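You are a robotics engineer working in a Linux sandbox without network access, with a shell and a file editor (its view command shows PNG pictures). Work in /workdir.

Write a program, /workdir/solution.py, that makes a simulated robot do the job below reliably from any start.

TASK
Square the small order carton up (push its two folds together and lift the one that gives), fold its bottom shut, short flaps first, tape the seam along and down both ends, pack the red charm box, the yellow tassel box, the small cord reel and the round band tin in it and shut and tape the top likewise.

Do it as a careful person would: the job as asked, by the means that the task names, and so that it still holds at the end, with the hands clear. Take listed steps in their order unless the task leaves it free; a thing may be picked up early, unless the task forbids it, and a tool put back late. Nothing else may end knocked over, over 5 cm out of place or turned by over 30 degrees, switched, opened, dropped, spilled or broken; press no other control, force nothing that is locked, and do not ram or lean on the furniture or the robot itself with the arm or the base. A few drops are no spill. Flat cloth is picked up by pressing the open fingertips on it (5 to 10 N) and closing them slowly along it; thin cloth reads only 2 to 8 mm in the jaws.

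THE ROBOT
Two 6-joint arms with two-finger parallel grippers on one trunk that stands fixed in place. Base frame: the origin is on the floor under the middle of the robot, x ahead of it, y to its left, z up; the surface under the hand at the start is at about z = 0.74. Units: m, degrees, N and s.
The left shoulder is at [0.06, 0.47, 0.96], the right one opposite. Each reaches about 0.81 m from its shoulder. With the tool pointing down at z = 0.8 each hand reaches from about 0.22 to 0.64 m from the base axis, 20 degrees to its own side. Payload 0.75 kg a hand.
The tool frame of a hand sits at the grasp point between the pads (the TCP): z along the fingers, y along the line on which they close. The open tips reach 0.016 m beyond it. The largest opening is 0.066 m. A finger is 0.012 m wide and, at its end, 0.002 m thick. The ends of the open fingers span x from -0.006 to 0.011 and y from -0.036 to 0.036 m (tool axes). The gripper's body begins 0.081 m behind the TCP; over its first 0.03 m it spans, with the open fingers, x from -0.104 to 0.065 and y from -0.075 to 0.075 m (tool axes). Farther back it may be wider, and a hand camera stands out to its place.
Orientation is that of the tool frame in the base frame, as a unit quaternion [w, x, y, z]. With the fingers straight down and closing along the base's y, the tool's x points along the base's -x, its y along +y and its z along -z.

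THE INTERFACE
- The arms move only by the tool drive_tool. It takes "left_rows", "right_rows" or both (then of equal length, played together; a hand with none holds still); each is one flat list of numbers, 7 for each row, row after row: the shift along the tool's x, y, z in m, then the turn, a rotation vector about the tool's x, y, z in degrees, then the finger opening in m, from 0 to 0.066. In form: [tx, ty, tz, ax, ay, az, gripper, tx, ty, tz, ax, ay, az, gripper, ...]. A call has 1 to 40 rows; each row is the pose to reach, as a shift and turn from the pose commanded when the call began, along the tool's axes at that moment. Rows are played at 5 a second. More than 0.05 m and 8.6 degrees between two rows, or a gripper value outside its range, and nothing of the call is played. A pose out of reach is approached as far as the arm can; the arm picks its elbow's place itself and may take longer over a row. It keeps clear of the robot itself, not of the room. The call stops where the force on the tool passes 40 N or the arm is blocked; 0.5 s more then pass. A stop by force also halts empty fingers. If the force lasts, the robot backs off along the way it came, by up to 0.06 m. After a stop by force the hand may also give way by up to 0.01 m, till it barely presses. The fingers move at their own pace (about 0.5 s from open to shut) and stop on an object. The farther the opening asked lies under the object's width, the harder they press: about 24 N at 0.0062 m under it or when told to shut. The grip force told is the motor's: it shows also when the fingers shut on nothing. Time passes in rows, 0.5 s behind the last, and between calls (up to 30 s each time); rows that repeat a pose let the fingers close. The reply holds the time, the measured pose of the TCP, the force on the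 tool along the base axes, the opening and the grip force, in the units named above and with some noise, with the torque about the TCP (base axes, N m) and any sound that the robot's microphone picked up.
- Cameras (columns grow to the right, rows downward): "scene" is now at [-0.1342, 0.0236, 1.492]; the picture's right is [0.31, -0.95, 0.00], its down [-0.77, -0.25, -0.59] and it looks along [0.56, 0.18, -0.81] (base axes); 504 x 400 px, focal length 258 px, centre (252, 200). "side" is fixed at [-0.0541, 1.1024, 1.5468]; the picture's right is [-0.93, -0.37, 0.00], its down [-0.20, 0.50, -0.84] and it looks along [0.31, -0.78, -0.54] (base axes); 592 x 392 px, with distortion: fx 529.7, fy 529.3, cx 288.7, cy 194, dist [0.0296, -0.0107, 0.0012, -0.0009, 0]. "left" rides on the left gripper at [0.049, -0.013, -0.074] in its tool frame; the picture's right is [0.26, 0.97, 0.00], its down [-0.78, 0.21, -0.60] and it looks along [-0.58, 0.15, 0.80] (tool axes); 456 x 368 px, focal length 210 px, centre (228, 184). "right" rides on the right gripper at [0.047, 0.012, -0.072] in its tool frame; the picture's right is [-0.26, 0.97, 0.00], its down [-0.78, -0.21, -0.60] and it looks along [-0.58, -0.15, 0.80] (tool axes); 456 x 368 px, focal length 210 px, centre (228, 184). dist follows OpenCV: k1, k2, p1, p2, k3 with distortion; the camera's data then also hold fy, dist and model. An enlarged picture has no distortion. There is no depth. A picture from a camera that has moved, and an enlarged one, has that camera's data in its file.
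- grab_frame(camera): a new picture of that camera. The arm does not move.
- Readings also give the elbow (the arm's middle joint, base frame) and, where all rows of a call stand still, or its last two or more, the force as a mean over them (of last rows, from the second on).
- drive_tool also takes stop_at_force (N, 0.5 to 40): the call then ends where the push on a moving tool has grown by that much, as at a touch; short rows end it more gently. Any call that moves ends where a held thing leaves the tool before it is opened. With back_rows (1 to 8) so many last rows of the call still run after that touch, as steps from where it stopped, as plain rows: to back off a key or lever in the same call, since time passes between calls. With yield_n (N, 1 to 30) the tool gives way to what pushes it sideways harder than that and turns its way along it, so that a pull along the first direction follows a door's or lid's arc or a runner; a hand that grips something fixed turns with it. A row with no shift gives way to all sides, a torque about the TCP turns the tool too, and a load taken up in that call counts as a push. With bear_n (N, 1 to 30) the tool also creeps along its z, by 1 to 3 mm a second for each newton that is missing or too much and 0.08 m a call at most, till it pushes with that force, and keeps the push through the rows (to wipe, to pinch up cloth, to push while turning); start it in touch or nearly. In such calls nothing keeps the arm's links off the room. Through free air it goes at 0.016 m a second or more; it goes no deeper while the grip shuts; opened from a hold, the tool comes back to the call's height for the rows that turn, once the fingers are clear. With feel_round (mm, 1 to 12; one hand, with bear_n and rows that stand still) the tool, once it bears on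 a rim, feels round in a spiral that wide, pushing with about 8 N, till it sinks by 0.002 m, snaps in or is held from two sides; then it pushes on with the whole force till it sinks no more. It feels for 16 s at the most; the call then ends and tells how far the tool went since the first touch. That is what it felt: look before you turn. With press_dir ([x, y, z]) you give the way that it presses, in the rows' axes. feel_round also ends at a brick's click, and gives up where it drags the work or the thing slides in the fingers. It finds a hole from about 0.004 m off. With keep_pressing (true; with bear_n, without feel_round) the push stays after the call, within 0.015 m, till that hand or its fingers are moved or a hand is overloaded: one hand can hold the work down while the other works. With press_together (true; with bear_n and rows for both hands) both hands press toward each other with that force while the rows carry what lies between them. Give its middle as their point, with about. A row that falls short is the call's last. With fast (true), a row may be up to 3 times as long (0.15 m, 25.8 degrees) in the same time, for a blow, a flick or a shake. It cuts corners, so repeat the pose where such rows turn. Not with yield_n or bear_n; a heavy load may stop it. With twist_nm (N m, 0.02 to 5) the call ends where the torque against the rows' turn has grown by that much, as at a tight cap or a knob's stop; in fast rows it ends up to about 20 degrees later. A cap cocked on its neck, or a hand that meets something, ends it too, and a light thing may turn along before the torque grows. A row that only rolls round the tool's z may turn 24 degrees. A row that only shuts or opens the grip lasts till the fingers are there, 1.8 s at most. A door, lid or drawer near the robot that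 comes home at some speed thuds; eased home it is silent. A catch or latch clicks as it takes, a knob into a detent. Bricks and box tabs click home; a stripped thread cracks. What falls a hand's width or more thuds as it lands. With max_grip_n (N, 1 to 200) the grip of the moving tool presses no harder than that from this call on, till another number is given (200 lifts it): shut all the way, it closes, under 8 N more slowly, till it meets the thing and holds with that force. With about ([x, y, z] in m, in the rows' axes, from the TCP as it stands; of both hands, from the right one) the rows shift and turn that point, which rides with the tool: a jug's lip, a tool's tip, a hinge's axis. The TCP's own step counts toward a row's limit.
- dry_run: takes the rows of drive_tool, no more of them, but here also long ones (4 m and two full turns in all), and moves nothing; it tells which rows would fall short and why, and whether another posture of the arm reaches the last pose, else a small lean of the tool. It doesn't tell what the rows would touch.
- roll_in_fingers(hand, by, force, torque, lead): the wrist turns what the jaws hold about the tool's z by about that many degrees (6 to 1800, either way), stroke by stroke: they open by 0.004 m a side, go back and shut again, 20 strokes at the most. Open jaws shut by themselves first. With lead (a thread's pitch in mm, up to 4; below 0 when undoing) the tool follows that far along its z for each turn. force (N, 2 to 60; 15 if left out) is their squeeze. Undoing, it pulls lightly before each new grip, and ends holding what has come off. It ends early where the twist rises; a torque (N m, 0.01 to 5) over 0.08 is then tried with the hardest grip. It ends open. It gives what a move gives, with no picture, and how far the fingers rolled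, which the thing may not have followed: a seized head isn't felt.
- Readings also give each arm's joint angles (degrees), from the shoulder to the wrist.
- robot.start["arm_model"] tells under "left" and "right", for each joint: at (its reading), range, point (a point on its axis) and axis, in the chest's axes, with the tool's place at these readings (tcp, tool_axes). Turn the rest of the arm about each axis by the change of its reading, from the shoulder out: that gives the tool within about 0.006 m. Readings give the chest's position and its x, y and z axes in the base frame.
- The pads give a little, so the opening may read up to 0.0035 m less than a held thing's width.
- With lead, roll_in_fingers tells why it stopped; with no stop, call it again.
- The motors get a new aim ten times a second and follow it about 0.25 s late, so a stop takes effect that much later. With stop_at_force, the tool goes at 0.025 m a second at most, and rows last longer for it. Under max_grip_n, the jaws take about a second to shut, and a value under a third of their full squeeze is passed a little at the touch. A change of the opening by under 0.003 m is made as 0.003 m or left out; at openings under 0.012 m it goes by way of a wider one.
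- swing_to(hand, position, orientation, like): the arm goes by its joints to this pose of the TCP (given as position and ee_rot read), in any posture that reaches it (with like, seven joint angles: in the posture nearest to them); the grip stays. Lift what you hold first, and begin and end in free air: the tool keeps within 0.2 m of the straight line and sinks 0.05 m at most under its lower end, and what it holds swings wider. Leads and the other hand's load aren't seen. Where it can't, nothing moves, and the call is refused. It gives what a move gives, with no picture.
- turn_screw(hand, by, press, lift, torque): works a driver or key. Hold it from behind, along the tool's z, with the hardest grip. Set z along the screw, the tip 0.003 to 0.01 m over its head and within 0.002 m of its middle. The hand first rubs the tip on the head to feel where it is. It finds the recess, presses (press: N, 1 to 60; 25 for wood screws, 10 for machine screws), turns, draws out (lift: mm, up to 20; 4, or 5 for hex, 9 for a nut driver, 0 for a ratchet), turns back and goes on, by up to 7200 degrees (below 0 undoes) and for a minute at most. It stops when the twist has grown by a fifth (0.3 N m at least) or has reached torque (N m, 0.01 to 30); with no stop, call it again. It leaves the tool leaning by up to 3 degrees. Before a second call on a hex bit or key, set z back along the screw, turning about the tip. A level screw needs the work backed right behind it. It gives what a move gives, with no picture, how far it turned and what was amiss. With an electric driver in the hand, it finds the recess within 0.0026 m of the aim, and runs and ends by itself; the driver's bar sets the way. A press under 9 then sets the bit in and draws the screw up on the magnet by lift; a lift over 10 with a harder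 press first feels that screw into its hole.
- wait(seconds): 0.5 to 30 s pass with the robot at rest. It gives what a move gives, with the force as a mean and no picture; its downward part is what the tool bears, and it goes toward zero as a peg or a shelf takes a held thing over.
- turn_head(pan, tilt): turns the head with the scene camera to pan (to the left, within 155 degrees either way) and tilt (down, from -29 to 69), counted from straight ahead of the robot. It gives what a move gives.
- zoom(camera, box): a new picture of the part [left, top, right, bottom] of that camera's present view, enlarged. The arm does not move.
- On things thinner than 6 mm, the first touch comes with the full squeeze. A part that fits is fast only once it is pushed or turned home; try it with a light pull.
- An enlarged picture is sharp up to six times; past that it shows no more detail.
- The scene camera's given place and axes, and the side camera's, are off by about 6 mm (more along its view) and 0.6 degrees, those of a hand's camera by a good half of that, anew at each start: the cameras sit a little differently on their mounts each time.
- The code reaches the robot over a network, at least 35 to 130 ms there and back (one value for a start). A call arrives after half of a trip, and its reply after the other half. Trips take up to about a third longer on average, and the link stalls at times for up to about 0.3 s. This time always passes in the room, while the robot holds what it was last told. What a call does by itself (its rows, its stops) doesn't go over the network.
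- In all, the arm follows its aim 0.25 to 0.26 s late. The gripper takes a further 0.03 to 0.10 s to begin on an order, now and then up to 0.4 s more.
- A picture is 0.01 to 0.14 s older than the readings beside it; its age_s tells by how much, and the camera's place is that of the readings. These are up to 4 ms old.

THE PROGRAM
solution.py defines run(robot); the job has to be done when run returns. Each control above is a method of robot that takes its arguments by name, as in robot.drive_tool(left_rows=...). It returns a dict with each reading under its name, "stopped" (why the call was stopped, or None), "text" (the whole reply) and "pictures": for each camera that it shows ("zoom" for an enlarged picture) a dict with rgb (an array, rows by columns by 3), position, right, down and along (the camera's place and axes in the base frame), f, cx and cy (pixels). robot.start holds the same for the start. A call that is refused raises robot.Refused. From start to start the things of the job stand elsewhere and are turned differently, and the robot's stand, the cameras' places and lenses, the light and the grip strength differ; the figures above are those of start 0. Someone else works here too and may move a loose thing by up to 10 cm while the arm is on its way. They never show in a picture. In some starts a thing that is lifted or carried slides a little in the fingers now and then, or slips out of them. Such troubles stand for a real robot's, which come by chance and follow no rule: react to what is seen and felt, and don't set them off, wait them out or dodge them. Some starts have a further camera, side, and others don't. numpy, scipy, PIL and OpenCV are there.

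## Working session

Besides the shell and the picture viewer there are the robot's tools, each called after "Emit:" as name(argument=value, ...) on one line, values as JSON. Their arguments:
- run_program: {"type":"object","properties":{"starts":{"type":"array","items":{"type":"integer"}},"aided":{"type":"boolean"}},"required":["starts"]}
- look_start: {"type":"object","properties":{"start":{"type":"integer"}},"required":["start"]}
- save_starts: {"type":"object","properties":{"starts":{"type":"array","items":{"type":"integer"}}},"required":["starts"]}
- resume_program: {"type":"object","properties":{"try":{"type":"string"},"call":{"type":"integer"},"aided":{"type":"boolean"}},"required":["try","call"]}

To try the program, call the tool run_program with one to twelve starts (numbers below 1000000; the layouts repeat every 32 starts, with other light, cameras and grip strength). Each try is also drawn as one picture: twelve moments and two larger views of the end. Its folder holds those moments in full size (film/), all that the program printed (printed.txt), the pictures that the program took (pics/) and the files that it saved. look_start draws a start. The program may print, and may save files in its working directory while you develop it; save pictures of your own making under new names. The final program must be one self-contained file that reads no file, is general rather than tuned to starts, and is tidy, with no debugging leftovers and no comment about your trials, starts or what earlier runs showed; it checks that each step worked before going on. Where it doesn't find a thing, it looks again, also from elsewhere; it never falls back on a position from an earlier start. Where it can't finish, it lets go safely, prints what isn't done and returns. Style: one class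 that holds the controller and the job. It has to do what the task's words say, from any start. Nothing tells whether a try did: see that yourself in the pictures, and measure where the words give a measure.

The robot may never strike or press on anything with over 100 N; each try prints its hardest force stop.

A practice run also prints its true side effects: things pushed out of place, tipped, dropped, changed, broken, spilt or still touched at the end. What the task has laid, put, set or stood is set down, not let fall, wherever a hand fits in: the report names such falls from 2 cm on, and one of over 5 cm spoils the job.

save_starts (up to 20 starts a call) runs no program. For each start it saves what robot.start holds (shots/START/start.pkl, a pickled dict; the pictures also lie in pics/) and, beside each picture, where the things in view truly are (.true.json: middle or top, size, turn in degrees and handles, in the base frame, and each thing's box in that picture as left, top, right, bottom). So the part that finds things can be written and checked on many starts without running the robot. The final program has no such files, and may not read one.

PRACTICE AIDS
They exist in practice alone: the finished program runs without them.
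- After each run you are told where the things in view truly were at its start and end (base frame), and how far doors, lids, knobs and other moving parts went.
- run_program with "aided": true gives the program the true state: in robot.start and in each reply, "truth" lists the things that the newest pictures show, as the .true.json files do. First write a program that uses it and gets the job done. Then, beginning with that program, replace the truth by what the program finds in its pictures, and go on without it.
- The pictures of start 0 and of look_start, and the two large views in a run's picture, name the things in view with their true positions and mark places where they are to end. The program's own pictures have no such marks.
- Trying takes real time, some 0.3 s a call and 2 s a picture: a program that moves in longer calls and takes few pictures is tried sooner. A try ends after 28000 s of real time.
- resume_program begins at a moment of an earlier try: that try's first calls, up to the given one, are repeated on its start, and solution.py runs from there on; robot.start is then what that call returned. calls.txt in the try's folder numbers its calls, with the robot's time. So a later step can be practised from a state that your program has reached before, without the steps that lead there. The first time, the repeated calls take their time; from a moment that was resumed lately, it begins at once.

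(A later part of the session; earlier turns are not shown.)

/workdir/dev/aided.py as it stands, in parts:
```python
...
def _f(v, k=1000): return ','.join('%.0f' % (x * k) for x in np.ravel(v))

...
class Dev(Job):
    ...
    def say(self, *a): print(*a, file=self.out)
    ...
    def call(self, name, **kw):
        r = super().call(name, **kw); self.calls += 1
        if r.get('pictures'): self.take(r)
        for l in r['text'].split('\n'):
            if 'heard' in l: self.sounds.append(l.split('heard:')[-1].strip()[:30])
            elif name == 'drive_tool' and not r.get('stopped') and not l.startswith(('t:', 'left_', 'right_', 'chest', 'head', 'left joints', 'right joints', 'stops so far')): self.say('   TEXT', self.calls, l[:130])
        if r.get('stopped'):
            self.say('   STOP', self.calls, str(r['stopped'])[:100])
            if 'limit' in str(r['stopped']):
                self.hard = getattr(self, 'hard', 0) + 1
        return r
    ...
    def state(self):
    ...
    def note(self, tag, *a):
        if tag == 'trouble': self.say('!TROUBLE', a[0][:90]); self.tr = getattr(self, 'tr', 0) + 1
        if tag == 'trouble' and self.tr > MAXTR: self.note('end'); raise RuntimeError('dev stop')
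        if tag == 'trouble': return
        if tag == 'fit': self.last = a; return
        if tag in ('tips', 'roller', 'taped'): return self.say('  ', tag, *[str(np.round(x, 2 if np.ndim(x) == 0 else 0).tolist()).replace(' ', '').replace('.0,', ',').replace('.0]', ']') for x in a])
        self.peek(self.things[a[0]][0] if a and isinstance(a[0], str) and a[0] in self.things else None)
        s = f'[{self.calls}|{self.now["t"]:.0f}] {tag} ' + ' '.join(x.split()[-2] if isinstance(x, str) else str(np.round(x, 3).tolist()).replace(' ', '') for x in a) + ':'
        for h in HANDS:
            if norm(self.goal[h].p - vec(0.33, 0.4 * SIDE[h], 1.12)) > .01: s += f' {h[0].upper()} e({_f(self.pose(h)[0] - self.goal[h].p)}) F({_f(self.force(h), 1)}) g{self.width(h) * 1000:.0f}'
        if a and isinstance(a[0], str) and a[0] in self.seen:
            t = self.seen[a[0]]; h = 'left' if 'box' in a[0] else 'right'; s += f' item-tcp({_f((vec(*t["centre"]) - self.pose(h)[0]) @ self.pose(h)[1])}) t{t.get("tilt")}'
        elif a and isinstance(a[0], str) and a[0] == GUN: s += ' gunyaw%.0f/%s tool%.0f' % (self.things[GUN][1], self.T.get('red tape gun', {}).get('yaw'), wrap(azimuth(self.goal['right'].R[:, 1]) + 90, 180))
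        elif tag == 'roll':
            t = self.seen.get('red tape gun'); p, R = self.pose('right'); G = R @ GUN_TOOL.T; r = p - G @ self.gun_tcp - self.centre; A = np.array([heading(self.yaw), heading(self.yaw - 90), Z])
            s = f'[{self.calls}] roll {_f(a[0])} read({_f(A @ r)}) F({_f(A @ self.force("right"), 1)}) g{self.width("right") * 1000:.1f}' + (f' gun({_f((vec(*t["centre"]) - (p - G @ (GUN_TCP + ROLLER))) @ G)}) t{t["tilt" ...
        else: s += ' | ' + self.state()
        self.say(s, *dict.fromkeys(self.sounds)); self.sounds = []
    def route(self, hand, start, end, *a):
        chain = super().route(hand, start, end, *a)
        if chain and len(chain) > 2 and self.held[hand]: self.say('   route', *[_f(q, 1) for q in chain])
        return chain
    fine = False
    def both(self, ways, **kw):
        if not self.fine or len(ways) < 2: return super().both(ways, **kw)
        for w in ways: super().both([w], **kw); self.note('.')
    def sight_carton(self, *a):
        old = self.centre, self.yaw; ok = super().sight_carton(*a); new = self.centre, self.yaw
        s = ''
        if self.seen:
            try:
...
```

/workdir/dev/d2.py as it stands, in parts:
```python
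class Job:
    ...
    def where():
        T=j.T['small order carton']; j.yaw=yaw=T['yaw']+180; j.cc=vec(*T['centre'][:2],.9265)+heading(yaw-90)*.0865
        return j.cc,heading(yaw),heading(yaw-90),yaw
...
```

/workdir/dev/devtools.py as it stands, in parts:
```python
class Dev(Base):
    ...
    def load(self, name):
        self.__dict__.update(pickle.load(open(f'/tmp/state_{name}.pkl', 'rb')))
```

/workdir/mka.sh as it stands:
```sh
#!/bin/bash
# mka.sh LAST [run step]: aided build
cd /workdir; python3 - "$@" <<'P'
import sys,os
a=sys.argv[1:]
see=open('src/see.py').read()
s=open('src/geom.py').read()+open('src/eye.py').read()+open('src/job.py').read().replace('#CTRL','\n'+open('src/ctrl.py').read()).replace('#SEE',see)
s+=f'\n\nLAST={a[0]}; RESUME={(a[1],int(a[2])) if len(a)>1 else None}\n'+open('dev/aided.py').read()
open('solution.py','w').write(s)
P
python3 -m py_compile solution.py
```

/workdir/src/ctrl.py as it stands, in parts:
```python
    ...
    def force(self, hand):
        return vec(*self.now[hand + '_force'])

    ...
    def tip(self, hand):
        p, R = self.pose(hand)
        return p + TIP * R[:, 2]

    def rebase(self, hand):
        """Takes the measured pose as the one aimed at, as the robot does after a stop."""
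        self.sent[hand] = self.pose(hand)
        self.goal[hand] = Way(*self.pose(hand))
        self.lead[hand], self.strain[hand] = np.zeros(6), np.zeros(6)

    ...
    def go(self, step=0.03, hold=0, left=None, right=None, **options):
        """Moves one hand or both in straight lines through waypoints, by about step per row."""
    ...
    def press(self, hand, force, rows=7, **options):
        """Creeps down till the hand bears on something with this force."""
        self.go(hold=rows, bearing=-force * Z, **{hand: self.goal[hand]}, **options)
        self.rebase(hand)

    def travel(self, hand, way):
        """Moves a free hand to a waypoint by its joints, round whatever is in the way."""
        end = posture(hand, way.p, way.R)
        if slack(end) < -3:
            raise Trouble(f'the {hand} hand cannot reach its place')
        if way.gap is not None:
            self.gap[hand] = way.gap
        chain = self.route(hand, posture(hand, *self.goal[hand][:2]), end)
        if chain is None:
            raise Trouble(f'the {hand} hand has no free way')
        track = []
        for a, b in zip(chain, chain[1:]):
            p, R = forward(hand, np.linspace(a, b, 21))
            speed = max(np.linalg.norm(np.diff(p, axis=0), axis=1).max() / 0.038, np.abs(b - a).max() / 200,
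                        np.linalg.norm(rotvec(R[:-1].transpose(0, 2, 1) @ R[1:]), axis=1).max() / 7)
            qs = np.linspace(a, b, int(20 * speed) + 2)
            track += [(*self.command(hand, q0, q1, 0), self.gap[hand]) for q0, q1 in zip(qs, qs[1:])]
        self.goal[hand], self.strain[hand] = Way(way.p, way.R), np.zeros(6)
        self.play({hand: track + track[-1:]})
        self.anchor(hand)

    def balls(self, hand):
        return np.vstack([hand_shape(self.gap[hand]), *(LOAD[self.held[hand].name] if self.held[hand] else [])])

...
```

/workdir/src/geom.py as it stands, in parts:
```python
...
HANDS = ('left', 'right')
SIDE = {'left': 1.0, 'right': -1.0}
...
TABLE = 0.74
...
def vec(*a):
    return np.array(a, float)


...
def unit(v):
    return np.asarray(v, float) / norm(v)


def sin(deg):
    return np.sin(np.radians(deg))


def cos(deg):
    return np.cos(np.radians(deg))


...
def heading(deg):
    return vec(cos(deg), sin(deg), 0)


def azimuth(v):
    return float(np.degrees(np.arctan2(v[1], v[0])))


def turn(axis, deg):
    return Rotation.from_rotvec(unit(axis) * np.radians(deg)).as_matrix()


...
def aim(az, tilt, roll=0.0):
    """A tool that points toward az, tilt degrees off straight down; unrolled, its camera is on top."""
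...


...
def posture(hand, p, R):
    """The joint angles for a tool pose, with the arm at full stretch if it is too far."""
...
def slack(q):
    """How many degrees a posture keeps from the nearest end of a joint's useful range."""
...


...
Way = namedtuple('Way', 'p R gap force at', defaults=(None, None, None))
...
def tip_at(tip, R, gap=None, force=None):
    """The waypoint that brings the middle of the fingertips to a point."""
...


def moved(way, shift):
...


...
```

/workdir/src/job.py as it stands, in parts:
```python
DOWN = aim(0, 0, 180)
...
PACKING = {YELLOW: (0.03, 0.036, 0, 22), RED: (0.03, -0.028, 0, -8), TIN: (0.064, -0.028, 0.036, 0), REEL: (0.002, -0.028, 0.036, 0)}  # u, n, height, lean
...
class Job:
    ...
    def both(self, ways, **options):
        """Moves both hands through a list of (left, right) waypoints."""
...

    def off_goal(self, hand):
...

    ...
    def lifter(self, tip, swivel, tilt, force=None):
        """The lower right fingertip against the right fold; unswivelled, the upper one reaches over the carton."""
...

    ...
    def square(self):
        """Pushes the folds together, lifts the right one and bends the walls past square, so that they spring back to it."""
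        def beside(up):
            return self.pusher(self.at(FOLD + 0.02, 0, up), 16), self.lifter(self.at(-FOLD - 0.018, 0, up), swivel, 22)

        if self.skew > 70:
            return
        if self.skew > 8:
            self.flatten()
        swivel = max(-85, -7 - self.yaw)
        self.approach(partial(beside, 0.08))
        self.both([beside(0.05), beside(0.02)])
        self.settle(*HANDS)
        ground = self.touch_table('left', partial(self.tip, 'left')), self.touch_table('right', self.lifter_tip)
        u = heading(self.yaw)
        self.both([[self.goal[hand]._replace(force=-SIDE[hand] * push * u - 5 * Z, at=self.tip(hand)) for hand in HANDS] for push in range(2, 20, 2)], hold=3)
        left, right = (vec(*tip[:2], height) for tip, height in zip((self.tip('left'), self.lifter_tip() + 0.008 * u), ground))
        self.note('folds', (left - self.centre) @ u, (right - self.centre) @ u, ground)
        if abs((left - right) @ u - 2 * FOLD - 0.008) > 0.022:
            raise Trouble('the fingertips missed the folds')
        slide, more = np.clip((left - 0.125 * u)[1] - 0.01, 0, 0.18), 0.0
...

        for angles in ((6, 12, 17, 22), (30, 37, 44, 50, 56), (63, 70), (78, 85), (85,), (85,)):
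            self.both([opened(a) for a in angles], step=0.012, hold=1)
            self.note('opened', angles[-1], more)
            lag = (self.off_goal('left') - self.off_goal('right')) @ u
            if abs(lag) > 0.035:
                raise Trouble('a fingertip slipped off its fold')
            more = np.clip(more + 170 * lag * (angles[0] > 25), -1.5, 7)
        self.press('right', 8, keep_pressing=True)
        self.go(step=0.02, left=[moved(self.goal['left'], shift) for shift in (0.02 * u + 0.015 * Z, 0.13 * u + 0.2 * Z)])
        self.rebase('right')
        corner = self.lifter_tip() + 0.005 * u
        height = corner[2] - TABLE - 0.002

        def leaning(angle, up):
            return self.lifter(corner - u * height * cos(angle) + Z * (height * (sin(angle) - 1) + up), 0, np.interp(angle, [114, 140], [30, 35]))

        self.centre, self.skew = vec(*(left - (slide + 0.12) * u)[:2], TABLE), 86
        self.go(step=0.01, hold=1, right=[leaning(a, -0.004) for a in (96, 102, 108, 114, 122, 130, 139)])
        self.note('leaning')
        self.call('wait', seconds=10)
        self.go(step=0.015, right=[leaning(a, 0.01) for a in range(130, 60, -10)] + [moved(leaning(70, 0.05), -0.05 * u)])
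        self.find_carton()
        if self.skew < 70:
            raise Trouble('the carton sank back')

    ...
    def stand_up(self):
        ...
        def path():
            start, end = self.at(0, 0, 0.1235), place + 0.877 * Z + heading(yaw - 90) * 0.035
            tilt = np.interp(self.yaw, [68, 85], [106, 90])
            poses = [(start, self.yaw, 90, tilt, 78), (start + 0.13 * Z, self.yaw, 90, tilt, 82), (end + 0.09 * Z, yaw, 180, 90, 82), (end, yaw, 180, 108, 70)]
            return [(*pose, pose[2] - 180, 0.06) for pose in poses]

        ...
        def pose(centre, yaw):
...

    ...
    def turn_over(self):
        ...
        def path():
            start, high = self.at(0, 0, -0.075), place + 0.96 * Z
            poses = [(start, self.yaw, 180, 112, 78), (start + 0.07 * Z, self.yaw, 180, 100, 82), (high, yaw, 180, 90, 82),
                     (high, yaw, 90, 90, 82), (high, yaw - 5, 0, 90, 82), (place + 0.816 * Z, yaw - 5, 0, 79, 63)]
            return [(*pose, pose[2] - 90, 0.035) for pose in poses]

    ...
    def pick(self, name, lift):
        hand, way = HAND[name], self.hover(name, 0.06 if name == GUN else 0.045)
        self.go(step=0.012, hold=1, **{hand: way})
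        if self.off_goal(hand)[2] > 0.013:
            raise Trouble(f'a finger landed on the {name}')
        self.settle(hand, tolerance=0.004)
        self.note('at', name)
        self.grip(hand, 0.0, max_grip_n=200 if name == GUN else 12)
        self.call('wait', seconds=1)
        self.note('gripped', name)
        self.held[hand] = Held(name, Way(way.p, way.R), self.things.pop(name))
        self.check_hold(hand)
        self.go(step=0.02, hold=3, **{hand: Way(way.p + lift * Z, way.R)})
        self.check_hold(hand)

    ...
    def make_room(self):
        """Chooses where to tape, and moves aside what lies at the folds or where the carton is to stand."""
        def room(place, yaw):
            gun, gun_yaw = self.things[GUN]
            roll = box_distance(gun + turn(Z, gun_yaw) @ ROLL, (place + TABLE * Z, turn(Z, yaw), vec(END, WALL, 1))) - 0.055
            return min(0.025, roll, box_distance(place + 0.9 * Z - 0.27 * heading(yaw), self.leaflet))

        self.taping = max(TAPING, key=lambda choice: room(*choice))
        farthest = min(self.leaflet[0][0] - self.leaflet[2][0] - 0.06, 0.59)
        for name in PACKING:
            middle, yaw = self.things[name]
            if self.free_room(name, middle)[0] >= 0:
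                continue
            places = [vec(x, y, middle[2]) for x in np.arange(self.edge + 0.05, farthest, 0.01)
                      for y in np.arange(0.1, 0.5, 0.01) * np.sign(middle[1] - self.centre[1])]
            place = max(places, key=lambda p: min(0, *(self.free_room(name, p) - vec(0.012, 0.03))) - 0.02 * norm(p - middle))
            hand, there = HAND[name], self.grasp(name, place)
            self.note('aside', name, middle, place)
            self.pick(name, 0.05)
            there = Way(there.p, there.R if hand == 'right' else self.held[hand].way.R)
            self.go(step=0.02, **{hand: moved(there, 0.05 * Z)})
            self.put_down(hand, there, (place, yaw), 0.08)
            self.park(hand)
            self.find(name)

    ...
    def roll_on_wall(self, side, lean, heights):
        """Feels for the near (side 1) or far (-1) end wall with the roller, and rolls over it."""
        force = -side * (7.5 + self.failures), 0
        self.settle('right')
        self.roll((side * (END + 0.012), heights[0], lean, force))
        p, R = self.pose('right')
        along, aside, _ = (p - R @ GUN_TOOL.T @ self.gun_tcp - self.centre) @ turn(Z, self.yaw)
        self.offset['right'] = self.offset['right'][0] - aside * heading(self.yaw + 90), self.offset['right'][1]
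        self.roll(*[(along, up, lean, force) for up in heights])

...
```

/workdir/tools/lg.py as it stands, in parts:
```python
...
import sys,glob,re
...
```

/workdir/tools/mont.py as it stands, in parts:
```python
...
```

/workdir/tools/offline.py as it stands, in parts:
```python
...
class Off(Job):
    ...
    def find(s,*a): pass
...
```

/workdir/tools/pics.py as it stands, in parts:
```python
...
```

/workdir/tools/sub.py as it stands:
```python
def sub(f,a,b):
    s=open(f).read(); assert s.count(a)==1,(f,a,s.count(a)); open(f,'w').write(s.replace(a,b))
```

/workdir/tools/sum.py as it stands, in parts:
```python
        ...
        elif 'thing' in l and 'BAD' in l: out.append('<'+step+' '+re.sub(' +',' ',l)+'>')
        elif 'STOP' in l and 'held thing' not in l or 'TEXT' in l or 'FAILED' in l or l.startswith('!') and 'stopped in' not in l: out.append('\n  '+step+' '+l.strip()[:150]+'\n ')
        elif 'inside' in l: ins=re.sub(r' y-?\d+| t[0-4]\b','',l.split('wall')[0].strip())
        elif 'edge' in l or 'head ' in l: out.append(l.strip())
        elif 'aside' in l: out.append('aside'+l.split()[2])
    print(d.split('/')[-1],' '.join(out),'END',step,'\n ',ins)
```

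```bash
cd /workdir && python3 tools/lg.py 075_start3 7 7 | cut -c1-140 | grep -v -E 'carton|route' | head -44; python3 tools/lg.py 075_start3 17 17 | grep -E 'tape|roller|off' | cut -c1-150
```

```text
075_start3
#7@171
[176] tent : L e(-1,2,1) F(2,-3,9) g45 R e(-2,2,1) F(1,2,0) g0 | wall88 L91 N87 F90 d(3,1) yaw150 z877 t90
 STOP 185 stopped in row 6 (right hand): the force on the tool passed its limit at 54 N (the readings are from
!TROUBLE stopped in row 6 (right hand): the force on the tool passed its limit at 54 N (the reading
[196] tent : L e(-3,1,1) F(2,-3,13) g45 | wall88 L91 N87 F90 d(0,0) yaw151
[209] at tape: L e(-3,1,1) F(2,-3,13) g45 R e(-3,1,-2) F(0,0,1) g44 gunyaw5/5.0 tool-4
[212] gripped tape: L e(-3,1,1) F(1,-3,12) g45 R e(-3,5,-3) F(0,1,3) g22 gunyaw5/-1.0 tool-4
 roller [1,-1,1] [3,-1,0] 0.07
 gun centre off -6,-3,0
[223] roll -134,-60 read(-117,8,-60) F(-10,3,-3) g23.7 gun(-6,3,2) z877 t90
[225] roll -117,0 read(-102,-2,5) F(-5,-3,-5) g24.9 gun(-7,6,1) z878 t89
[227] roll -106,36 read(-104,-6,32) F(-3,5,-1) g21.9 gun(-2,-4,4) z877 t90 rip
[231] roll -106,8 read(-107,5,13) F(-1,1,-1) g21.9 gun(-2,-3,4) z877 t90
[233] roll -25,8 read(-29,6,9) F(-3,2,2) g21.9 gun(-2,-4,4) rip,rip
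[238] roll 126,8 read(99,12,4) F(-1,-2,7) g22.8 gun(-8,-5,5) rip,rip,rip
[240] roll 150,-30 read(168,2,-37) F(-2,-1,-4) g21.9 gun(-6,-8,5) rip
[245] roll 134,-30 read(109,4,-14) F(7,4,-4) g23.1 gun(-4,-11,6) rip
[247] roll 109,-65 read(98,-1,-40) F(7,0,-1) g24.3 gun(-6,-16,13) snap
[249] roll 155,25 read(152,-3,37) F(1,1,-5) g24.0 gun(-6,-16,12)
[252] roll 130,100 read(120,-3,108) F(0,0,-7) g22.8 gun(-1,-12,5)
 taped [48,45,45,43,40,37,32,24,15,17,44,42,40]
 taped [7,7]
!TROUBLE the tape does not run down the far end
[272] tent : L e(-4,2,1) F(-1,0,14) g46 | wall88 L91 N90 F90 R95 d(1,-1) yaw151
[281] at tape: L e(-4,2,1) F(0,-1,13) g45 R e(-3,0,-1) F(-2,1,1) g44 gunyaw-7/-8.0 tool-10
[284] gripped tape: L e(-4,2,1) F(1,-2,12) g45 R e(-2,2,-1) F(-2,0,3) g22 gunyaw-7/-9.0 tool-10
 roller [-1,-1,-5] [3,0,-1] 0.07
 gun centre off -6,-3,-2
[295] roll -134,-60 read(-118,7,-58) F(-11,4,-2) g23.4 gun(-6,2,-2) z877 t90
[297] roll -118,0 read(-100,7,14) F(-4,-3,0) g25.2 gun(-8,4,-2) rip
[299] roll -106,36 read(-112,-4,38) F(-3,5,-2) g21.9 gun(-2,-4,1)
[302] roll -106,8 read(-103,3,12) F(-1,1,1) g21.9 gun(-1,-3,2) rip
[304] roll -25,8 read(-25,2,12) F(-2,3,4) g21.9 gun(-2,-4,2) rip
[309] roll 126,8 read(107,9,8) F(-1,-2,7) g22.5 gun(-7,-5,3) rip rip,rip,rip,rip,rip
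[311] roll 150,-30 read(172,0,-39) F(1,0,-3) g21.9 gun(-5,-8,2)
[316] roll 134,-30 read(110,4,-12) F(8,5,-4) g23.4 gun(-4,-12,2) rip
[318] roll 110,-65 read(99,2,-41) F(8,0,0) g25.2 gun(-4,-18,10) snap,rip,snap
[320] roll 155,25 read(153,-1,39) F(-1,1,-5) g24.0 gun(-3,-16,8)
[323] roll 130,100 read(123,-3,110) F(1,0,-6) g23.4 gun(0,-13,4)
 taped [47,45,45,44,40,36,30,23,16,17,44,43,40]
 taped [51,51]
[551] at tape: L e(-1,-1,1) F(2,-4,10) g45 R e(-2,0,-2) F(-2,0,0) g44 gunyaw-12/-13.0 tool-12
[554] gripped tape: L e(-1,-1,1) F(2,-4,10) g45 R e(-2,1,-2) F(-6,0,4) g22 gunyaw-12/-12.0 tool-12
 roller [-1,-1,-5] [2,1,2] 0.1
 gun centre off -6,-2,-2
 taped [47,46,45,43,41,36,29,21,13,17,42,41,39]
 taped [51,51]
```

```bash
cd /workdir && grep -E '^\[(17[7-9]|18[0-9]|19[7-9]|20[0-8])\]' runs/075_start3/log.txt | cut -c1-90; sed -n 178,187p runs/075_start3/calls.txt | cut -c1-110; python3 tools/pics.py 075_start3 0.8 3 182 188 209
```

```text
[177]   thing tap 3% 
[179]   thing tap 6% E(9,-5,0)
[183]   thing tap 6% E(8,-4,0)
[197]   thing tap 6% E(-3,1,-0)
[200]   thing tap 5% E(6,-5,0)
[204]   thing tap 5% E(8,-5,0)
178 293.4 s drive_tool
179 293.5 s grab_frame
180 294.6 s drive_tool
181 295.4 s drive_tool
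182 296.3 s drive_tool
183 296.4 s grab_frame
184 297.2 s drive_tool
185 298.9 s drive_tool
186 300.7 s drive_tool
187 302.6 s drive_tool
ok
```

View /workdir/view/a.png

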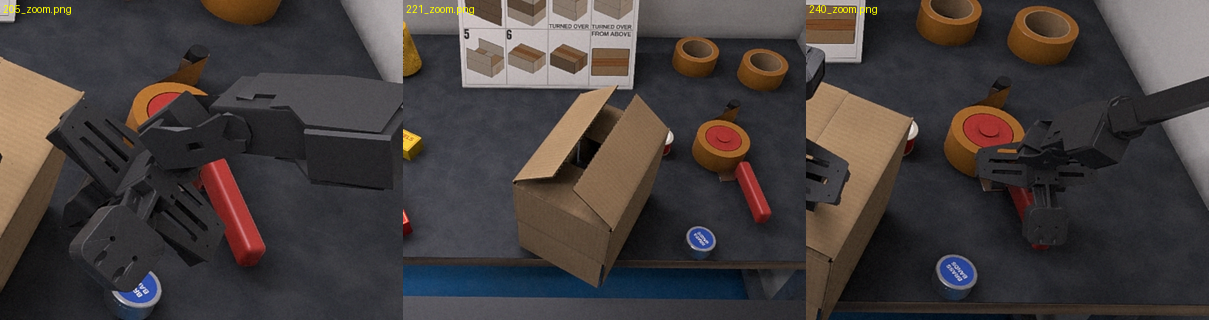

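```bash
cd /workdir && cat > /tmp/e3.py <<'EOF'
exec(open('tools/sub.py').read())
J='src/job.py'; D='dev/aided.py'
sub(D,"self.say('   STOP', self.calls, str(r['stopped'])[:100])","self.say('   STOP', self.calls, str(r['stopped'])[8:100].replace('the force on the tool passed its limit', 'limit').split('(the r')[0].split(';')[0], *[h[0] + _f(self.pose(h)[0] - self.goal[h].p) + ' F' + _f(self.force(h), 1) for h in HANDS if h in str(r['stopped'])[:40]])")
sub(D,"        else: s += ' | ' + self.state()\n","""        else: s += ' | ' + self.state()
        if tag in ('clamped', '.') and self.stance != 'top' and self.gap['right'] < .01:
            u = unit(self.tip('left') - self.tip('right')); y = self.pose('left')[1][:, 1]; A = np.array([u, y, np.cross(y, u)])
            for h in HANDS:
                if h + ' wall' in self.seen: s += ' %s<%s>' % (h[0], _f(A @ (self.tip(h) - self.seen[h + ' wall']['centre'])))
""")
# leaning with an explicit push
sub(J,"""            return self.lifter(corner - u * height * cos(angle) + Z * (height * (sin(angle) - 1) + up), 0, np.interp(angle, [114, 140], [30, 35]))
""","""            tip = corner - u * height * cos(angle) + Z * (height * (sin(angle) - 1) + up)
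            return self.lifter(tip, 0, np.interp(angle, [114, 140], [30, 35]), None if up else Z * np.interp(angle, [96, 114, 125], [-15, -10, -5]))
""")
sub(J,"right=[leaning(a, -0.004) for a in (96,","right=[leaning(a, 0) for a in (92, 96,")
sub(J,"self.press('right', 8, keep_pressing=True)","self.press('right', 12, keep_pressing=True)")
sub(J,"        self.both([beside(0.05), beside(0.02)])\n","        self.both([beside(0.05), beside(0.02)], step=0.012)\n")
# pick along the fingers
sub(J,"        self.go(step=0.012, hold=1, **{hand: way})\n        if self.off_goal(hand)[2] > 0.013:","        self.go(step=0.009, hold=1, **{hand: [moved(way, -0.04 * way.R[:, 2]), way]})\n        if self.off_goal(hand)[2] > 0.013:")
sub(J,"force = -side * (7.5 + self.failures), 0","force = -side * (8.5 + 0.6 * self.failures), 0")
# make room: by joints, and again after a failed squaring
sub(J,"            self.go(step=0.02, **{hand: moved(there, 0.05 * Z)})\n","            self.travel(hand, moved(there, 0.06 * Z))\n")
sub(J,"            self.pick(name, 0.05)\n","            self.pick(name, 0.06)\n")
sub(J,"""        for name in PACKING:
            middle, yaw = self.things[name]
""","""        for name in PACKING:
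            if self.failures:
                self.find(name)
            middle, yaw = self.things[name]
""")
sub(J,"        swivel = max(-85, -7 - self.yaw)\n","        if self.failures:\n            self.make_room()\n        swivel = max(-85, -7 - self.yaw)\n")
# flipped wrist
sub('src/ctrl.py',"""        if way.gap is not None:
            self.gap[hand] = way.gap
        chain =""","""        if way.gap is not None:
            self.gap[hand] = way.gap
        if self.now[hand + '_joint angles'][5] < 0:
            self.unflip(hand)
        chain =""")
sub('src/ctrl.py',"""    def balls(self, hand):""","""    def unflip(self, hand):
        \"\"\"Brings a wrist that has bent through straight back to its usual side.\"\"\"
        p, R = self.pose(hand)
        p = vec(*p[:2], max(p[2], 1.0))
        self.go(**{hand: Way(p, R)})
        like = np.insert(posture(hand, p, DOWN) * np.where([1, 0, 0, 1, 0, 1], -SIDE[hand], 1), 2, 0)
        self.call('swing_to', hand=hand, position=list(p), orientation=[0, 0, 1, 0], like=list(like))
        self.rebase(hand)

    def balls(self, hand):""")
EOF
python3 /tmp/e3.py; sed -i 's/^    fine = False/    fine = True/' dev/aided.py; ./mka.sh 4 075_start13 3; sed -i 's/^    fine = True/    fine = False/' dev/aided.py; python3 - <<'EOF'
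import pickle
d=pickle.load(open('/workdir/shots/0/start.pkl','rb')); print([k for k in d if 'joint' in k])
EOF
```

```text
['left_joint angles', 'right_joint angles']
```

Emit:
resume_program(try="075_start13", call=136, aided=true)

```text
start 13: the program ran to its end; ended at 214 s after 51 calls; force stops 0; side effects: none; picture: runs/076_start13/film.png
truly, at the start (base frame, m): small order carton middle [0.39, 0.114, 0.742], turned -79.0 degrees; red charm box middle [0.389, 0.304, 0.758], turned 25.0 degrees; small order carton inside top [0.346, 0.105, 0.828], turned -79.0 degrees; yellow tassel box middle [0.441, 0.459, 0.756], turned -27.0 degrees; small cord reel middle [0.359, -0.315, 0.759], turned -93.0 degrees; round band tin middle [0.447, -0.239, 0.755], turned -118.0 degrees; small order carton back bottom flap middle [0.332, -0.071, 0.752], turned to 0.0 degrees (shut 90.0, open 0.0); small order carton back wall middle [0.424, -0.052, 0.752], turned to 178.0 degrees (shut 90.0, open 0.0); small order carton front bottom flap middle [0.298, 0.096, 0.742], turned to 0.0 degrees (shut 90.0, open 0.0); small order carton left bottom flap middle [0.295, 0.131, 0.749], turned to 0.0 degrees (shut 90.0, open 0.0); small order carton left wall middle [0.383, 0.149, 0.749], turned to 2.0 degrees (shut 90.0, open 0.0); small order carton left top flap middle [0.471, 0.166, 0.749], turned to 0.0 degrees (shut 90.0, open 0.0); small order carton back top flap middle [0.516, -0.034, 0.752], turned to 0.0 degrees (shut 90.0, open 0.0); small order carton front top flap middle [0.482, 0.133, 0.742], turned to 0.0 degrees (shut 90.0, open 0.0)
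truly, at the end (base frame, m): small order carton middle [0.338, 0.025, 0.876], turned -50.0 degrees; red charm box middle [0.381, 0.325, 0.758], turned 26.0 degrees; small order carton inside top [0.405, 0.081, 0.921], turned -50.0 degrees; yellow tassel box middle [0.441, 0.459, 0.756], turned -27.0 degrees; small cord reel middle [0.313, -0.29, 0.759], turned -106.0 degrees; round band tin middle [0.463, -0.268, 0.755], turned 178.0 degrees; small order carton left bottom flap middle [0.347, 0.129, 0.966], turned to 0.0 degrees (shut 90.0, open 0.0); small order carton left wall middle [0.347, 0.129, 0.876], turned to 56.2 degrees (shut 90.0, open 0.0); red tape gun middle [0.444, -0.428, 0.769], turned -1.0 degrees; small order carton front bottom flap middle [0.339, 0.025, 0.97], turned to 0.2 degrees (shut 90.0, open 0.0); small order carton right bottom flap middle [0.502, -0.058, 0.966], turned to -0.0 degrees (shut 90.0, open 0.0); small order carton back bottom flap middle [0.51, 0.046, 0.97], turned to 0.0 degrees (shut 90.0, open 0.0); small order carton left top flap middle [0.347, 0.129, 0.787], turned to -0.0 degrees (shut 90.0, open 0.0)
truly, parts that move: small order carton back bottom flap turns from 90 (shut) to 0 (open) degrees: 0 at the start, 0 to 0 on the way, 0 at the end; small order carton back wall turns from 90 (shut) to 0 (open) degrees: 178 at the start, 45 to 178 on the way, 123.8 at the end; small order carton front bottom flap turns from 90 (shut) to 0 (open) degrees: 0 at the start, 0 to 0.2 on the way, 0.2 at the end; small order carton left bottom flap turns from 90 (shut) to 0 (open) degrees: 0 at the start, 0 to 0 on the way, 0 at the end; small order carton left wall turns from 90 (shut) to 0 (open) degrees: 2 at the start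, 2 to 135 on the way, 56.2 at the end; small order carton left top flap turns from 90 (shut) to 0 (open) degrees: 0 at the start, 0 to 0 on the way, -0 at the end; small order carton back top flap turns from 90 (shut) to 0 (open) degrees: 0 at the start, 0 to 1 on the way, 1 at the end; small order carton front top flap turns from 90 (shut) to 0 (open) degrees: 0 at the start, 0 to 0.8 on the way, 0.6 at the end
```

```bash
cd /workdir && python3 tools/lg.py - 3 3 | sed -E 's/ g(60|59|0)//g; s/ [LRNF]-?[01]\b//g; s/ d\([^)]*\)//' | cut -c1-150
```

```text
076_start13
#3@136
[139] carton 2% wall77 yaw99 s77
[143] clamped : L e(1,3,-1) F(-5,16,4) R e(1,-2,0) F(0,-13,2) | wall85 yaw99 l<5,-35,-8> r<-6,-36,-7>
[145] . : L e(-1,2,-5) F(0,10,-3) R e(-1,-1,-5) F(5,-9,-2) | wall89 yaw99 z758 t0 l<5,-34,-9> r<-4,-36,-7>
[147] . : L e(-2,2,-5) F(0,7,-4) R e(-1,-1,-5) F(4,-8,-3) | wall89 yaw99 z780 t0 l<6,-35,-9> r<-4,-35,-8>
[149] . : L e(-2,2,-4) F(0,10,-2) R e(-1,-1,-4) F(4,-9,-2) | wall89 yaw99 z803 t0 l<6,-34,-10> r<-4,-35,-8>
[151] . : L e(0,2,-5) F(-1,10,-2) R e(0,-2,-7) F(2,-10,-2) | wall89 yaw99 z823 t0 l<5,-35,-10> r<-4,-34,-9>
[153] . : L e(-1,2,-4) F(0,10,-3) R e(1,-1,-6) F(2,-9,-2) | wall89 yaw99 z845 t1 l<6,-35,-10> r<-5,-34,-9>
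[155] . : L e(0,2,-3) F(-2,13,-2) R e(2,-2,-5) F(1,-12,-3) | wall88 yaw99 z868 t0 l<5,-35,-11> r<-4,-34,-9>
[156] clamped : L e(0,2,-3) F(-2,13,-2) R e(2,-2,-5) F(1,-12,-3) | wall88 yaw99 z868 t0 l<5,-35,-11> r<-4,-34,-9>
[158] . : L e(-6,-4,-4) F(-3,9,0) R e(7,-5,-2) F(-1,-11,0) | wall86 pitch-5 yaw102 z864 t14 l<4,-37,-13> r<-6,-34,-11>
[160] . : L e(-5,-3,-3) F(-2,10,0) R e(6,-5,-2) F(0,-11,0) | wall84 pitch-7 yaw103 z868 t29 l<4,-39,-15> r<-7,-34,-14>
[162] . : L e(-7,-4,-4) F(-2,9,1) R e(8,-5,-2) F(1,-11,0) | wall82 pitch-10 yaw104 z878 t44 l<2,-40,-17> r<-8,-33,-15>
[164] . : L e(-8,-4,-3) F(-2,10,1) R e(8,-4,-2) F(0,-11,0) | wall81 pitch-8 yaw105 z894 t59 l<2,-41,-19> r<-8,-32,-17>
[166] . : L e(-8,-4,-4) F(-1,8,0) R e(7,-5,-2) F(0,-9,0) | wall81 pitch-10 yaw106 z916 t74 l<2,-41,-22> r<-8,-30,-17>
[168] . : L e(-7,-5,-3) F(-3,9,0) R e(7,-5,-3) F(0,-11,0) | wall81 pitch-8 yaw106 z941 t89 l<3,-41,-26> r<-7,-30,-17>
[169] clamped : L e(-7,-5,-3) F(-3,9,0) R e(7,-5,-3) F(0,-11,0) | wall81 pitch-8 yaw106 z941 t89 l<3,-41,-26> r<-7,-30,-17>
[171] . : L e(-7,-4,-4) F(-3,9,0) R e(6,-5,-2) F(2,-10,0) | wall82 pitch-9 yaw106 z925 t89 l<4,-40,-26> r<-7,-29,-18>
[173] . : L e(-7,-3,-4) F(-4,9,0) R e(6,-5,-3) F(2,-9,1) | wall82 pitch-9 yaw106 z910 t89 l<4,-40,-26> r<-8,-29,-18>
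[175] . : L e(-5,-2,-2) F(-5,10,0) R e(6,-5,-2) F(1,-9,1) | wall83 pitch-7 yaw105 z896 t89 l<5,-40,-26> r<-7,-29,-19>
[177] . : L e(-3,-1,-2) F(-3,6,0) R e(5,-3,-1) F(0,-6,0) | wall70 yaw118 z879 t90 l<7,-44,-25> r<-13,24,-29>
[179] . : L e(-10,-12,1) F(-2,2,1) R e(-18,20,0) F(-1,-2,0) | wall56 yaw130 l<6,-41,-17> r<-1,81,-17>
[181] . : L e(-10,-11,2) F(-1,2,1) R e(-18,20,1) F(-1,-2,0) | wall56 yaw130 l<7,-42,-3> r<-1,80,-2>
[182] clamped : L e(-10,-11,2) F(-1,2,1) R e(-18,20,1) F(-1,-2,0) | wall56 yaw130 l<7,-42,-3> r<-1,80,-2>
!TROUBLE the hands do not hold the carton by its ends
[187] carton 2% E(-46,-15,-1) wall56 yaw130 | [122,0,0]
```

```bash
cd /workdir && cat > /tmp/e4.py <<'EOF'
exec(open('tools/sub.py').read())
J='src/job.py'
sub(J,"(end, yaw, 180, 108, 70)]\n            return [(*pose, pose[2] - 180, 0.06) for pose in poses]","(end, yaw, 180, 104, 82)]\n            return [(*pose, pose[2] - 225, 0.06) for pose in poses]")
sub(J,"tilt = np.interp(self.yaw, [68, 85], [106, 90])","tilt = np.interp(self.yaw, [68, 85], [106, 90])")
EOF
python3 /tmp/e4.py; cat > /tmp/k.py <<'EOF'
exec(open('src/geom.py').read()); import pickle
END=.122
LAY=pickle.load(open('dev/layouts.pkl','rb'))
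def clamp(middle, yaw, roll, lt, rt, rr, out=0.):
    u=heading(yaw); reach=u*(END+.003+out)
    return tip_at(middle+reach, turn(u,roll)@aim(yaw+180,lt,180)), tip_at(middle-reach, aim(yaw,rt,rr))
rows=[]
for k in range(32):
    T=LAY[k][0]; a,b=vec(*T['left wall']['centre']),vec(*T['back wall']['centre']); c=vec(*((.17*a+.24*b)/.41)[:2],TABLE); yaw=azimuth(a-b)
    if k==27: continue
    u=heading(yaw); left=c+.209*u; sl=np.clip((left-.125*u)[1]-.01,0,.18); cc=left-(sl+.12)*u+.1235*Z
    best=[]
    for lt in (80,90,100,106,112):
        l,r=clamp(cc+.03*Z,yaw,90,lt,78,-135,.035); best.append(int(slack(posture('left',l.p,l.R))))
    q=posture('right',r.p,r.R)
    if min(best[1],slack(q))<6 or abs(yaw-90)>18: print(k,c[:2].round(2),round(yaw),best,q.round().astype(int))
l,r=clamp(vec(.42,.03,.877),100,180,104,82,-45); print(posture('left',l.p,l.R).round(),posture('right',r.p,r.R).round())
EOF
python3 /tmp/k.py
```

```text
11 [ 0.46 -0.08] 68 [-16, -4, 6, 10, 14] [  24   25  127  129   59 -114]
17 [ 0.39 -0.04] 69 [9, 15, 20, 23, 25] [  32   20  139  138   62 -121]
30 [0.42 0.04] 112 [30, 24, 16, 5, -6] [ 16  53  67  77  89 -76]
[ -20.   27.  127. -112.   65.  -25.] [22. 44. 94. 93. 76. -3.]
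```

```bash
cd /workdir && cat > /tmp/e4.py <<'EOF'
exec(open('tools/sub.py').read())
J='src/job.py'
sub(J,"np.interp(self.yaw, [68, 85], [106, 90])","np.interp(self.yaw, [68, 80], [100, 90])")
sub(J,"0.13 * u + 0.2 * Z)","0.12 * u + 0.2 * Z - 0.06 * X)")
EOF
python3 /tmp/e4.py; sed -i 's/^    fine = False/    fine = True/' dev/aided.py; ./mka.sh 4 075_start13 3; sed -i 's/^    fine = True/    fine = False/' dev/aided.py
```

```text
(no output)
```

Emit:
resume_program(try="075_start13", call=136, aided=true)

```text
start 13: the program ran to its end; ended at 212 s after 61 calls; force stops 0; side effects: none; picture: runs/077_start13/film.png
truly, at the start (base frame, m): small order carton middle [0.39, 0.114, 0.742], turned -79.0 degrees; red charm box middle [0.389, 0.304, 0.758], turned 25.0 degrees; small order carton inside top [0.346, 0.105, 0.828], turned -79.0 degrees; yellow tassel box middle [0.441, 0.459, 0.756], turned -27.0 degrees; small cord reel middle [0.359, -0.315, 0.759], turned -93.0 degrees; round band tin middle [0.447, -0.239, 0.755], turned -118.0 degrees; small order carton back bottom flap middle [0.332, -0.071, 0.752], turned to 0.0 degrees (shut 90.0, open 0.0); small order carton back wall middle [0.424, -0.052, 0.752], turned to 178.0 degrees (shut 90.0, open 0.0); small order carton front bottom flap middle [0.298, 0.096, 0.742], turned to 0.0 degrees (shut 90.0, open 0.0); small order carton left bottom flap middle [0.295, 0.131, 0.749], turned to 0.0 degrees (shut 90.0, open 0.0); small order carton left wall middle [0.383, 0.149, 0.749], turned to 2.0 degrees (shut 90.0, open 0.0); small order carton left top flap middle [0.471, 0.166, 0.749], turned to 0.0 degrees (shut 90.0, open 0.0); small order carton back top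 flap middle [0.516, -0.034, 0.752], turned to 0.0 degrees (shut 90.0, open 0.0); small order carton front top flap middle [0.482, 0.133, 0.742], turned to 0.0 degrees (shut 90.0, open 0.0)
truly, at the end (base frame, m): small order carton middle [0.305, -0.002, 0.876], turned -76.0 degrees; red charm box middle [0.381, 0.325, 0.758], turned 26.0 degrees; small order carton inside top [0.389, 0.02, 0.921], turned -76.0 degrees; yellow tassel box middle [0.441, 0.459, 0.756], turned -27.0 degrees; small cord reel middle [0.313, -0.29, 0.759], turned -106.0 degrees; round band tin middle [0.463, -0.268, 0.755], turned 178.0 degrees; small order carton right wall middle [0.42, -0.101, 0.876], turned to 87.7 degrees (shut 90.0, open 0.0); small order carton left wall middle [0.359, 0.135, 0.876], turned to 87.7 degrees (shut 90.0, open 0.0); small order carton right bottom flap middle [0.42, -0.101, 0.966], turned to 0.0 degrees (shut 90.0, open 0.0); small order carton left bottom flap middle [0.359, 0.135, 0.966], turned to 0.0 degrees (shut 90.0, open 0.0); small order carton right top flap middle [0.42, -0.101, 0.787], turned to -0.0 degrees (shut 90.0, open 0.0); small order carton left top flap middle [0.359, 0.135, 0.787], turned to 0.0 degrees (shut 90.0, open 0.0); small order carton back wall middle [0.474, 0.035, 0.876], turned to 92.3 degrees (shut 90.0, open 0.0); small order carton back bottom flap middle [0.474, 0.035, 0.97], turned to 0.0 degrees (shut 90.0, open 0.0); small order carton front bottom flap middle [0.305, -0.002, 0.97], turned to 0.2 degrees (shut 90.0, open 0.0); small order carton back top flap middle [0.473, 0.035, 0.783], turned to 1.9 degrees (shut 90.0, open 0.0)
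truly, parts that move: small order carton back bottom flap turns from 90 (shut) to 0 (open) degrees: 0 at the start, 0 to 0 on the way, 0 at the end; small order carton back wall turns from 90 (shut) to 0 (open) degrees: 178 at the start, 91.4 to 178 on the way, 92.3 at the end; small order carton front bottom flap turns from 90 (shut) to 0 (open) degrees: 0 at the start, 0 to 0.2 on the way, 0.2 at the end; small order carton left bottom flap turns from 90 (shut) to 0 (open) degrees: 0 at the start, 0 to 0 on the way, 0 at the end; small order carton left wall turns from 90 (shut) to 0 (open) degrees: 2 at the start, 2 to 88.6 on the way, 87.7 at the end; small order carton left top flap turns from 90 (shut) to 0 (open) degrees: 0 at the start, 0 to 0 on the way, 0 at the end; small order carton back top flap turns from 90 (shut) to 0 (open) degrees: 0 at the start, 0 to 3.9 on the way, 1.9 at the end; small order carton front top flap turns from 90 (shut) to 0 (open) degrees: 0 at the start, -0.6 to 0.8 on the way, 0.6 at the end
```

```bash
cd /workdir && python3 tools/lg.py - 3 3 | sed -E 's/ g(60|59|0)//g; s/ [LRNF]-?[01]\b//g; s/ d\([^)]*\)//' | cut -c1-150 | tail -n +10
```

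```text
[155] . : L e(-1,1,-3) F(-2,12,-2) R e(2,-2,-4) F(2,-10,-2) | wall88 yaw100 z868 t0 l<6,-35,-11> r<-4,-34,-9>
[156] clamped : L e(-1,1,-3) F(-2,12,-2) R e(2,-2,-4) F(2,-10,-2) | wall88 yaw100 z868 t0 l<6,-35,-11> r<-4,-34,-9>
[158] . : L e(-7,-5,-3) F(-3,9,0) R e(7,-5,-2) F(0,-10,0) | wall86 pitch-5 yaw103 z864 t14 l<4,-38,-11> r<-6,-35,-11>
[160] . : L e(-7,-4,-4) F(-2,9,0) R e(6,-4,-2) F(0,-10,1) | wall84 pitch-8 yaw103 z867 t29 l<3,-40,-13> r<-6,-34,-13>
[162] . : L e(-8,-4,-5) F(-2,9,2) R e(6,-4,-3) F(0,-11,0) | wall82 pitch-9 yaw104 z877 t44 l<2,-41,-16> r<-7,-33,-15>
[164] . : L e(-8,-4,-3) F(-3,9,0) R e(6,-4,-3) F(0,-10,0) | wall82 pitch-8 yaw105 z895 t59 l<2,-41,-19> r<-7,-32,-16>
[166] . : L e(-8,-5,-3) F(-3,9,0) R e(7,-5,-2) F(0,-10,0) | wall81 pitch-8 yaw106 z916 t74 l<3,-41,-22> r<-8,-31,-17>
[168] . : L e(-8,-5,-3) F(-2,8,1) R e(6,-5,-3) F(1,-10,-1) | wall81 pitch-7 yaw106 z941 t89 l<3,-41,-24> r<-7,-29,-17>
[169] clamped : L e(-8,-5,-3) F(-2,8,1) R e(6,-5,-3) F(1,-10,-1) | wall81 pitch-7 yaw106 z941 t89 l<3,-41,-24> r<-7,-29,-17>
[171] . : L e(-8,-4,-4) F(-2,8,1) R e(6,-5,-4) F(3,-9,0) | wall82 pitch-8 yaw106 z925 t89 l<4,-41,-25> r<-7,-30,-18>
[173] . : L e(-8,-4,-3) F(-4,10,0) R e(6,-5,-3) F(2,-10,0) | wall82 pitch-7 yaw106 z911 t89 l<3,-40,-24> r<-7,-30,-18>
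[175] . : L e(-7,-3,-3) F(-5,12,0) R e(4,-5,-3) F(3,-11,-1) | wall83 pitch-6 yaw105 z896 t90 l<5,-41,-25> r<-6,-31,-19>
[177] . : L e(-4,-2,-2) F(-4,10,0) R e(3,-5,-4) F(1,-10,1) | wall84 pitch-4 yaw104 z880 t89 l<5,-41,-25> r<-6,-30,-19>
[179] . : L e(-2,-2,5) F(-3,10,7) R e(6,-6,3) F(-1,-14,7) | wall84 yaw104 l<6,-41,-21> r<-6,-31,-19>
[181] . : L e(1,0,6) F(-3,12,6) R e(8,-5,7) F(-1,-14,8) | wall84 yaw104 l<6,-42,-7> r<-6,-30,-9>
[182] clamped : L e(1,0,6) F(-3,12,6) R e(8,-5,7) F(-1,-14,8) | wall84 yaw104 l<5,-43,-7> r<-6,-31,-9>
[184] carton 2% E(-8,-2,0) wall84 yaw104 | [95,0,-1]
[186] carton 2% E(-7,-2,0) wall85 yaw104 | [95,1,-1]
[188] carton 2% wall86 yaw104 s94
[190] carton 2% wall88 yaw104 s93
[192] . : L e(-2,-1,-2) F(1,-1,-2) R e(-3,0,-6) F(3,1,-2) | wall88 yaw104 l<22,-44,1> r<-5,-17,4>
[194] . : L e(-2,0,-1) F(1,-1,-2) R e(-2,-1,-6) F(2,1,-3) | wall88 yaw104 l<42,-51,0> r<-26,-12,4>
[196] . : L e(-2,-1,0) F(1,-1,-2) R e(-1,-1,-6) F(3,0,-1) | wall88 yaw104 l<52,-53,-29> r<-35,-9,-25>
[197] carton 1% wall88 yaw104 s92
```

```bash
cd /workdir; for r in 075_start3 073_start6; do python3 tools/lg.py $r 8 8 | sed -E 's/ g(60|59|35|34|0)//g; s/ [LRNF]-?[0-9]+\b//g' | cut -c1-130 | tail -n 9; done
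```

```text
[353] carton 1% wall88 d(-4,-3) yaw102 s91
[358] carton 1% wall88 d(3,0) yaw102 s91
[362] clamped : L e(-2,2,-2) F(-4,15,2) R e(-3,2,-1) F(2,-12,-1) | wall88 pitch4 d(5,-3) yaw105 z878 t90
[364] clamped : L e(-4,-1,-1) F(0,8,-3) R e(1,1,-1) F(3,-10,-3) | wall88 d(3,2) yaw104 z947 t90
[366] clamped : L e(-4,-4,3) F(1,8,-2) R e(8,1,3) F(0,-9,-1) | wall88 d(117,29) yaw105 z988 t90
[368] clamped : L e(-5,-3,5) F(-1,8,-2) R e(11,2,6) F(1,-9,-2) | wall88 pitch-14 d(117,86) yaw102 z880 t3
[370] clamped : L e(-5,-5,1) F(-2,9,0) R e(8,0,2) F(3,-8,-2) | wall88 pitch6 d(95,192) yaw93 z933 t90
[372] clamped : L e(1,0,7) F(-4,13,11) R e(4,5,9) F(-1,-10,0) | wall88 pitch4 d(7,9) yaw94 z794 t90
[375] carton 2% E(-6,-7,2) wall88 d(5,10) yaw94 | [90,0,0]
[251] carton 2% wall88 d(3,-5) yaw102 s91
[256] clamped : L e(-2,4,-6) F(-4,16,1) R e(-2,-1,1) F(2,-14,3) | wall88 pitch4 d(4,-2) yaw102 z878 t90
[258] clamped : L e(-5,2,-7) F(0,7,-2) R e(-1,1,-1) F(3,-9,-3) | wall88 pitch4 d(5,-1) yaw102 z947 t90
[260] clamped : L e(-8,-2,-5) F(1,8,-2) R e(1,-1,3) F(0,-9,-2) | wall88 d(108,27) yaw103 z987 t89
[262] clamped : L e(-10,0,-4) F(-2,9,-2) R e(6,0,6) F(2,-11,0) | wall88 pitch-6 d(107,82) yaw101 z879 t2
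[264] clamped : L e(-7,-1,-5) F(-2,8,1) R e(3,-1,1) F(3,-9,-2) | wall88 pitch10 d(85,191) yaw93 z929 t91
[266] clamped : L e(-2,0,2) F(-6,17,16) R e(0,3,5) F(-2,-12,2) | wall88 pitch4 d(4,-4) yaw92 z794 t90
[269] carton 2% wall88 d(3,-4) yaw92 s88
```

```bash
cd /workdir && cat > /tmp/e4.py <<'EOF'
exec(open('tools/sub.py').read())
J='src/job.py'
sub(J,"(start + 0.07 * Z, self.yaw, 180, 100, 82), (high, yaw, 180, 90, 82),","(start + 0.03 * Z, self.yaw, 180, 100, 82), (high, yaw, 180, 90, 82),")
sub(J,"poses = [(start, self.yaw, 180, 112, 78),","poses = [(start, self.yaw, 180, 112, 80),")
sub('tools/sum.py',"l.strip()[:150]+'\\n ')","re.sub(r'out of reach, approached as far as the arm can: row \\d+ ','OOR',l.strip())[:130])")
sub('tools/sum.py',"""    print(d.split('/')[-1],' '.join(out),'END',step,'\\n ',ins)""","""    seen=set(); out=[o for o in out if not (re.sub(r'\\d+','',o)[:60] in seen and 'TEXT' in o or seen.add(re.sub(r'\\d+','',o)[:60]))]
    print(d.split('/')[-1],' '.join(out),'END',step,ins)""")
sub('tools/sum.py',"elif 'edge' in l or 'head ' in l: out.append(l.strip())","elif 'edge' in l: out.append(l.strip()[:9])")
sub('tools/sum.py',"out.append('aside'+l.split()[2])","out.append('a'+l.split()[2][0])")
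EOF
python3 /tmp/e4.py; ./mka.sh 99
```

```text
(no output)
```

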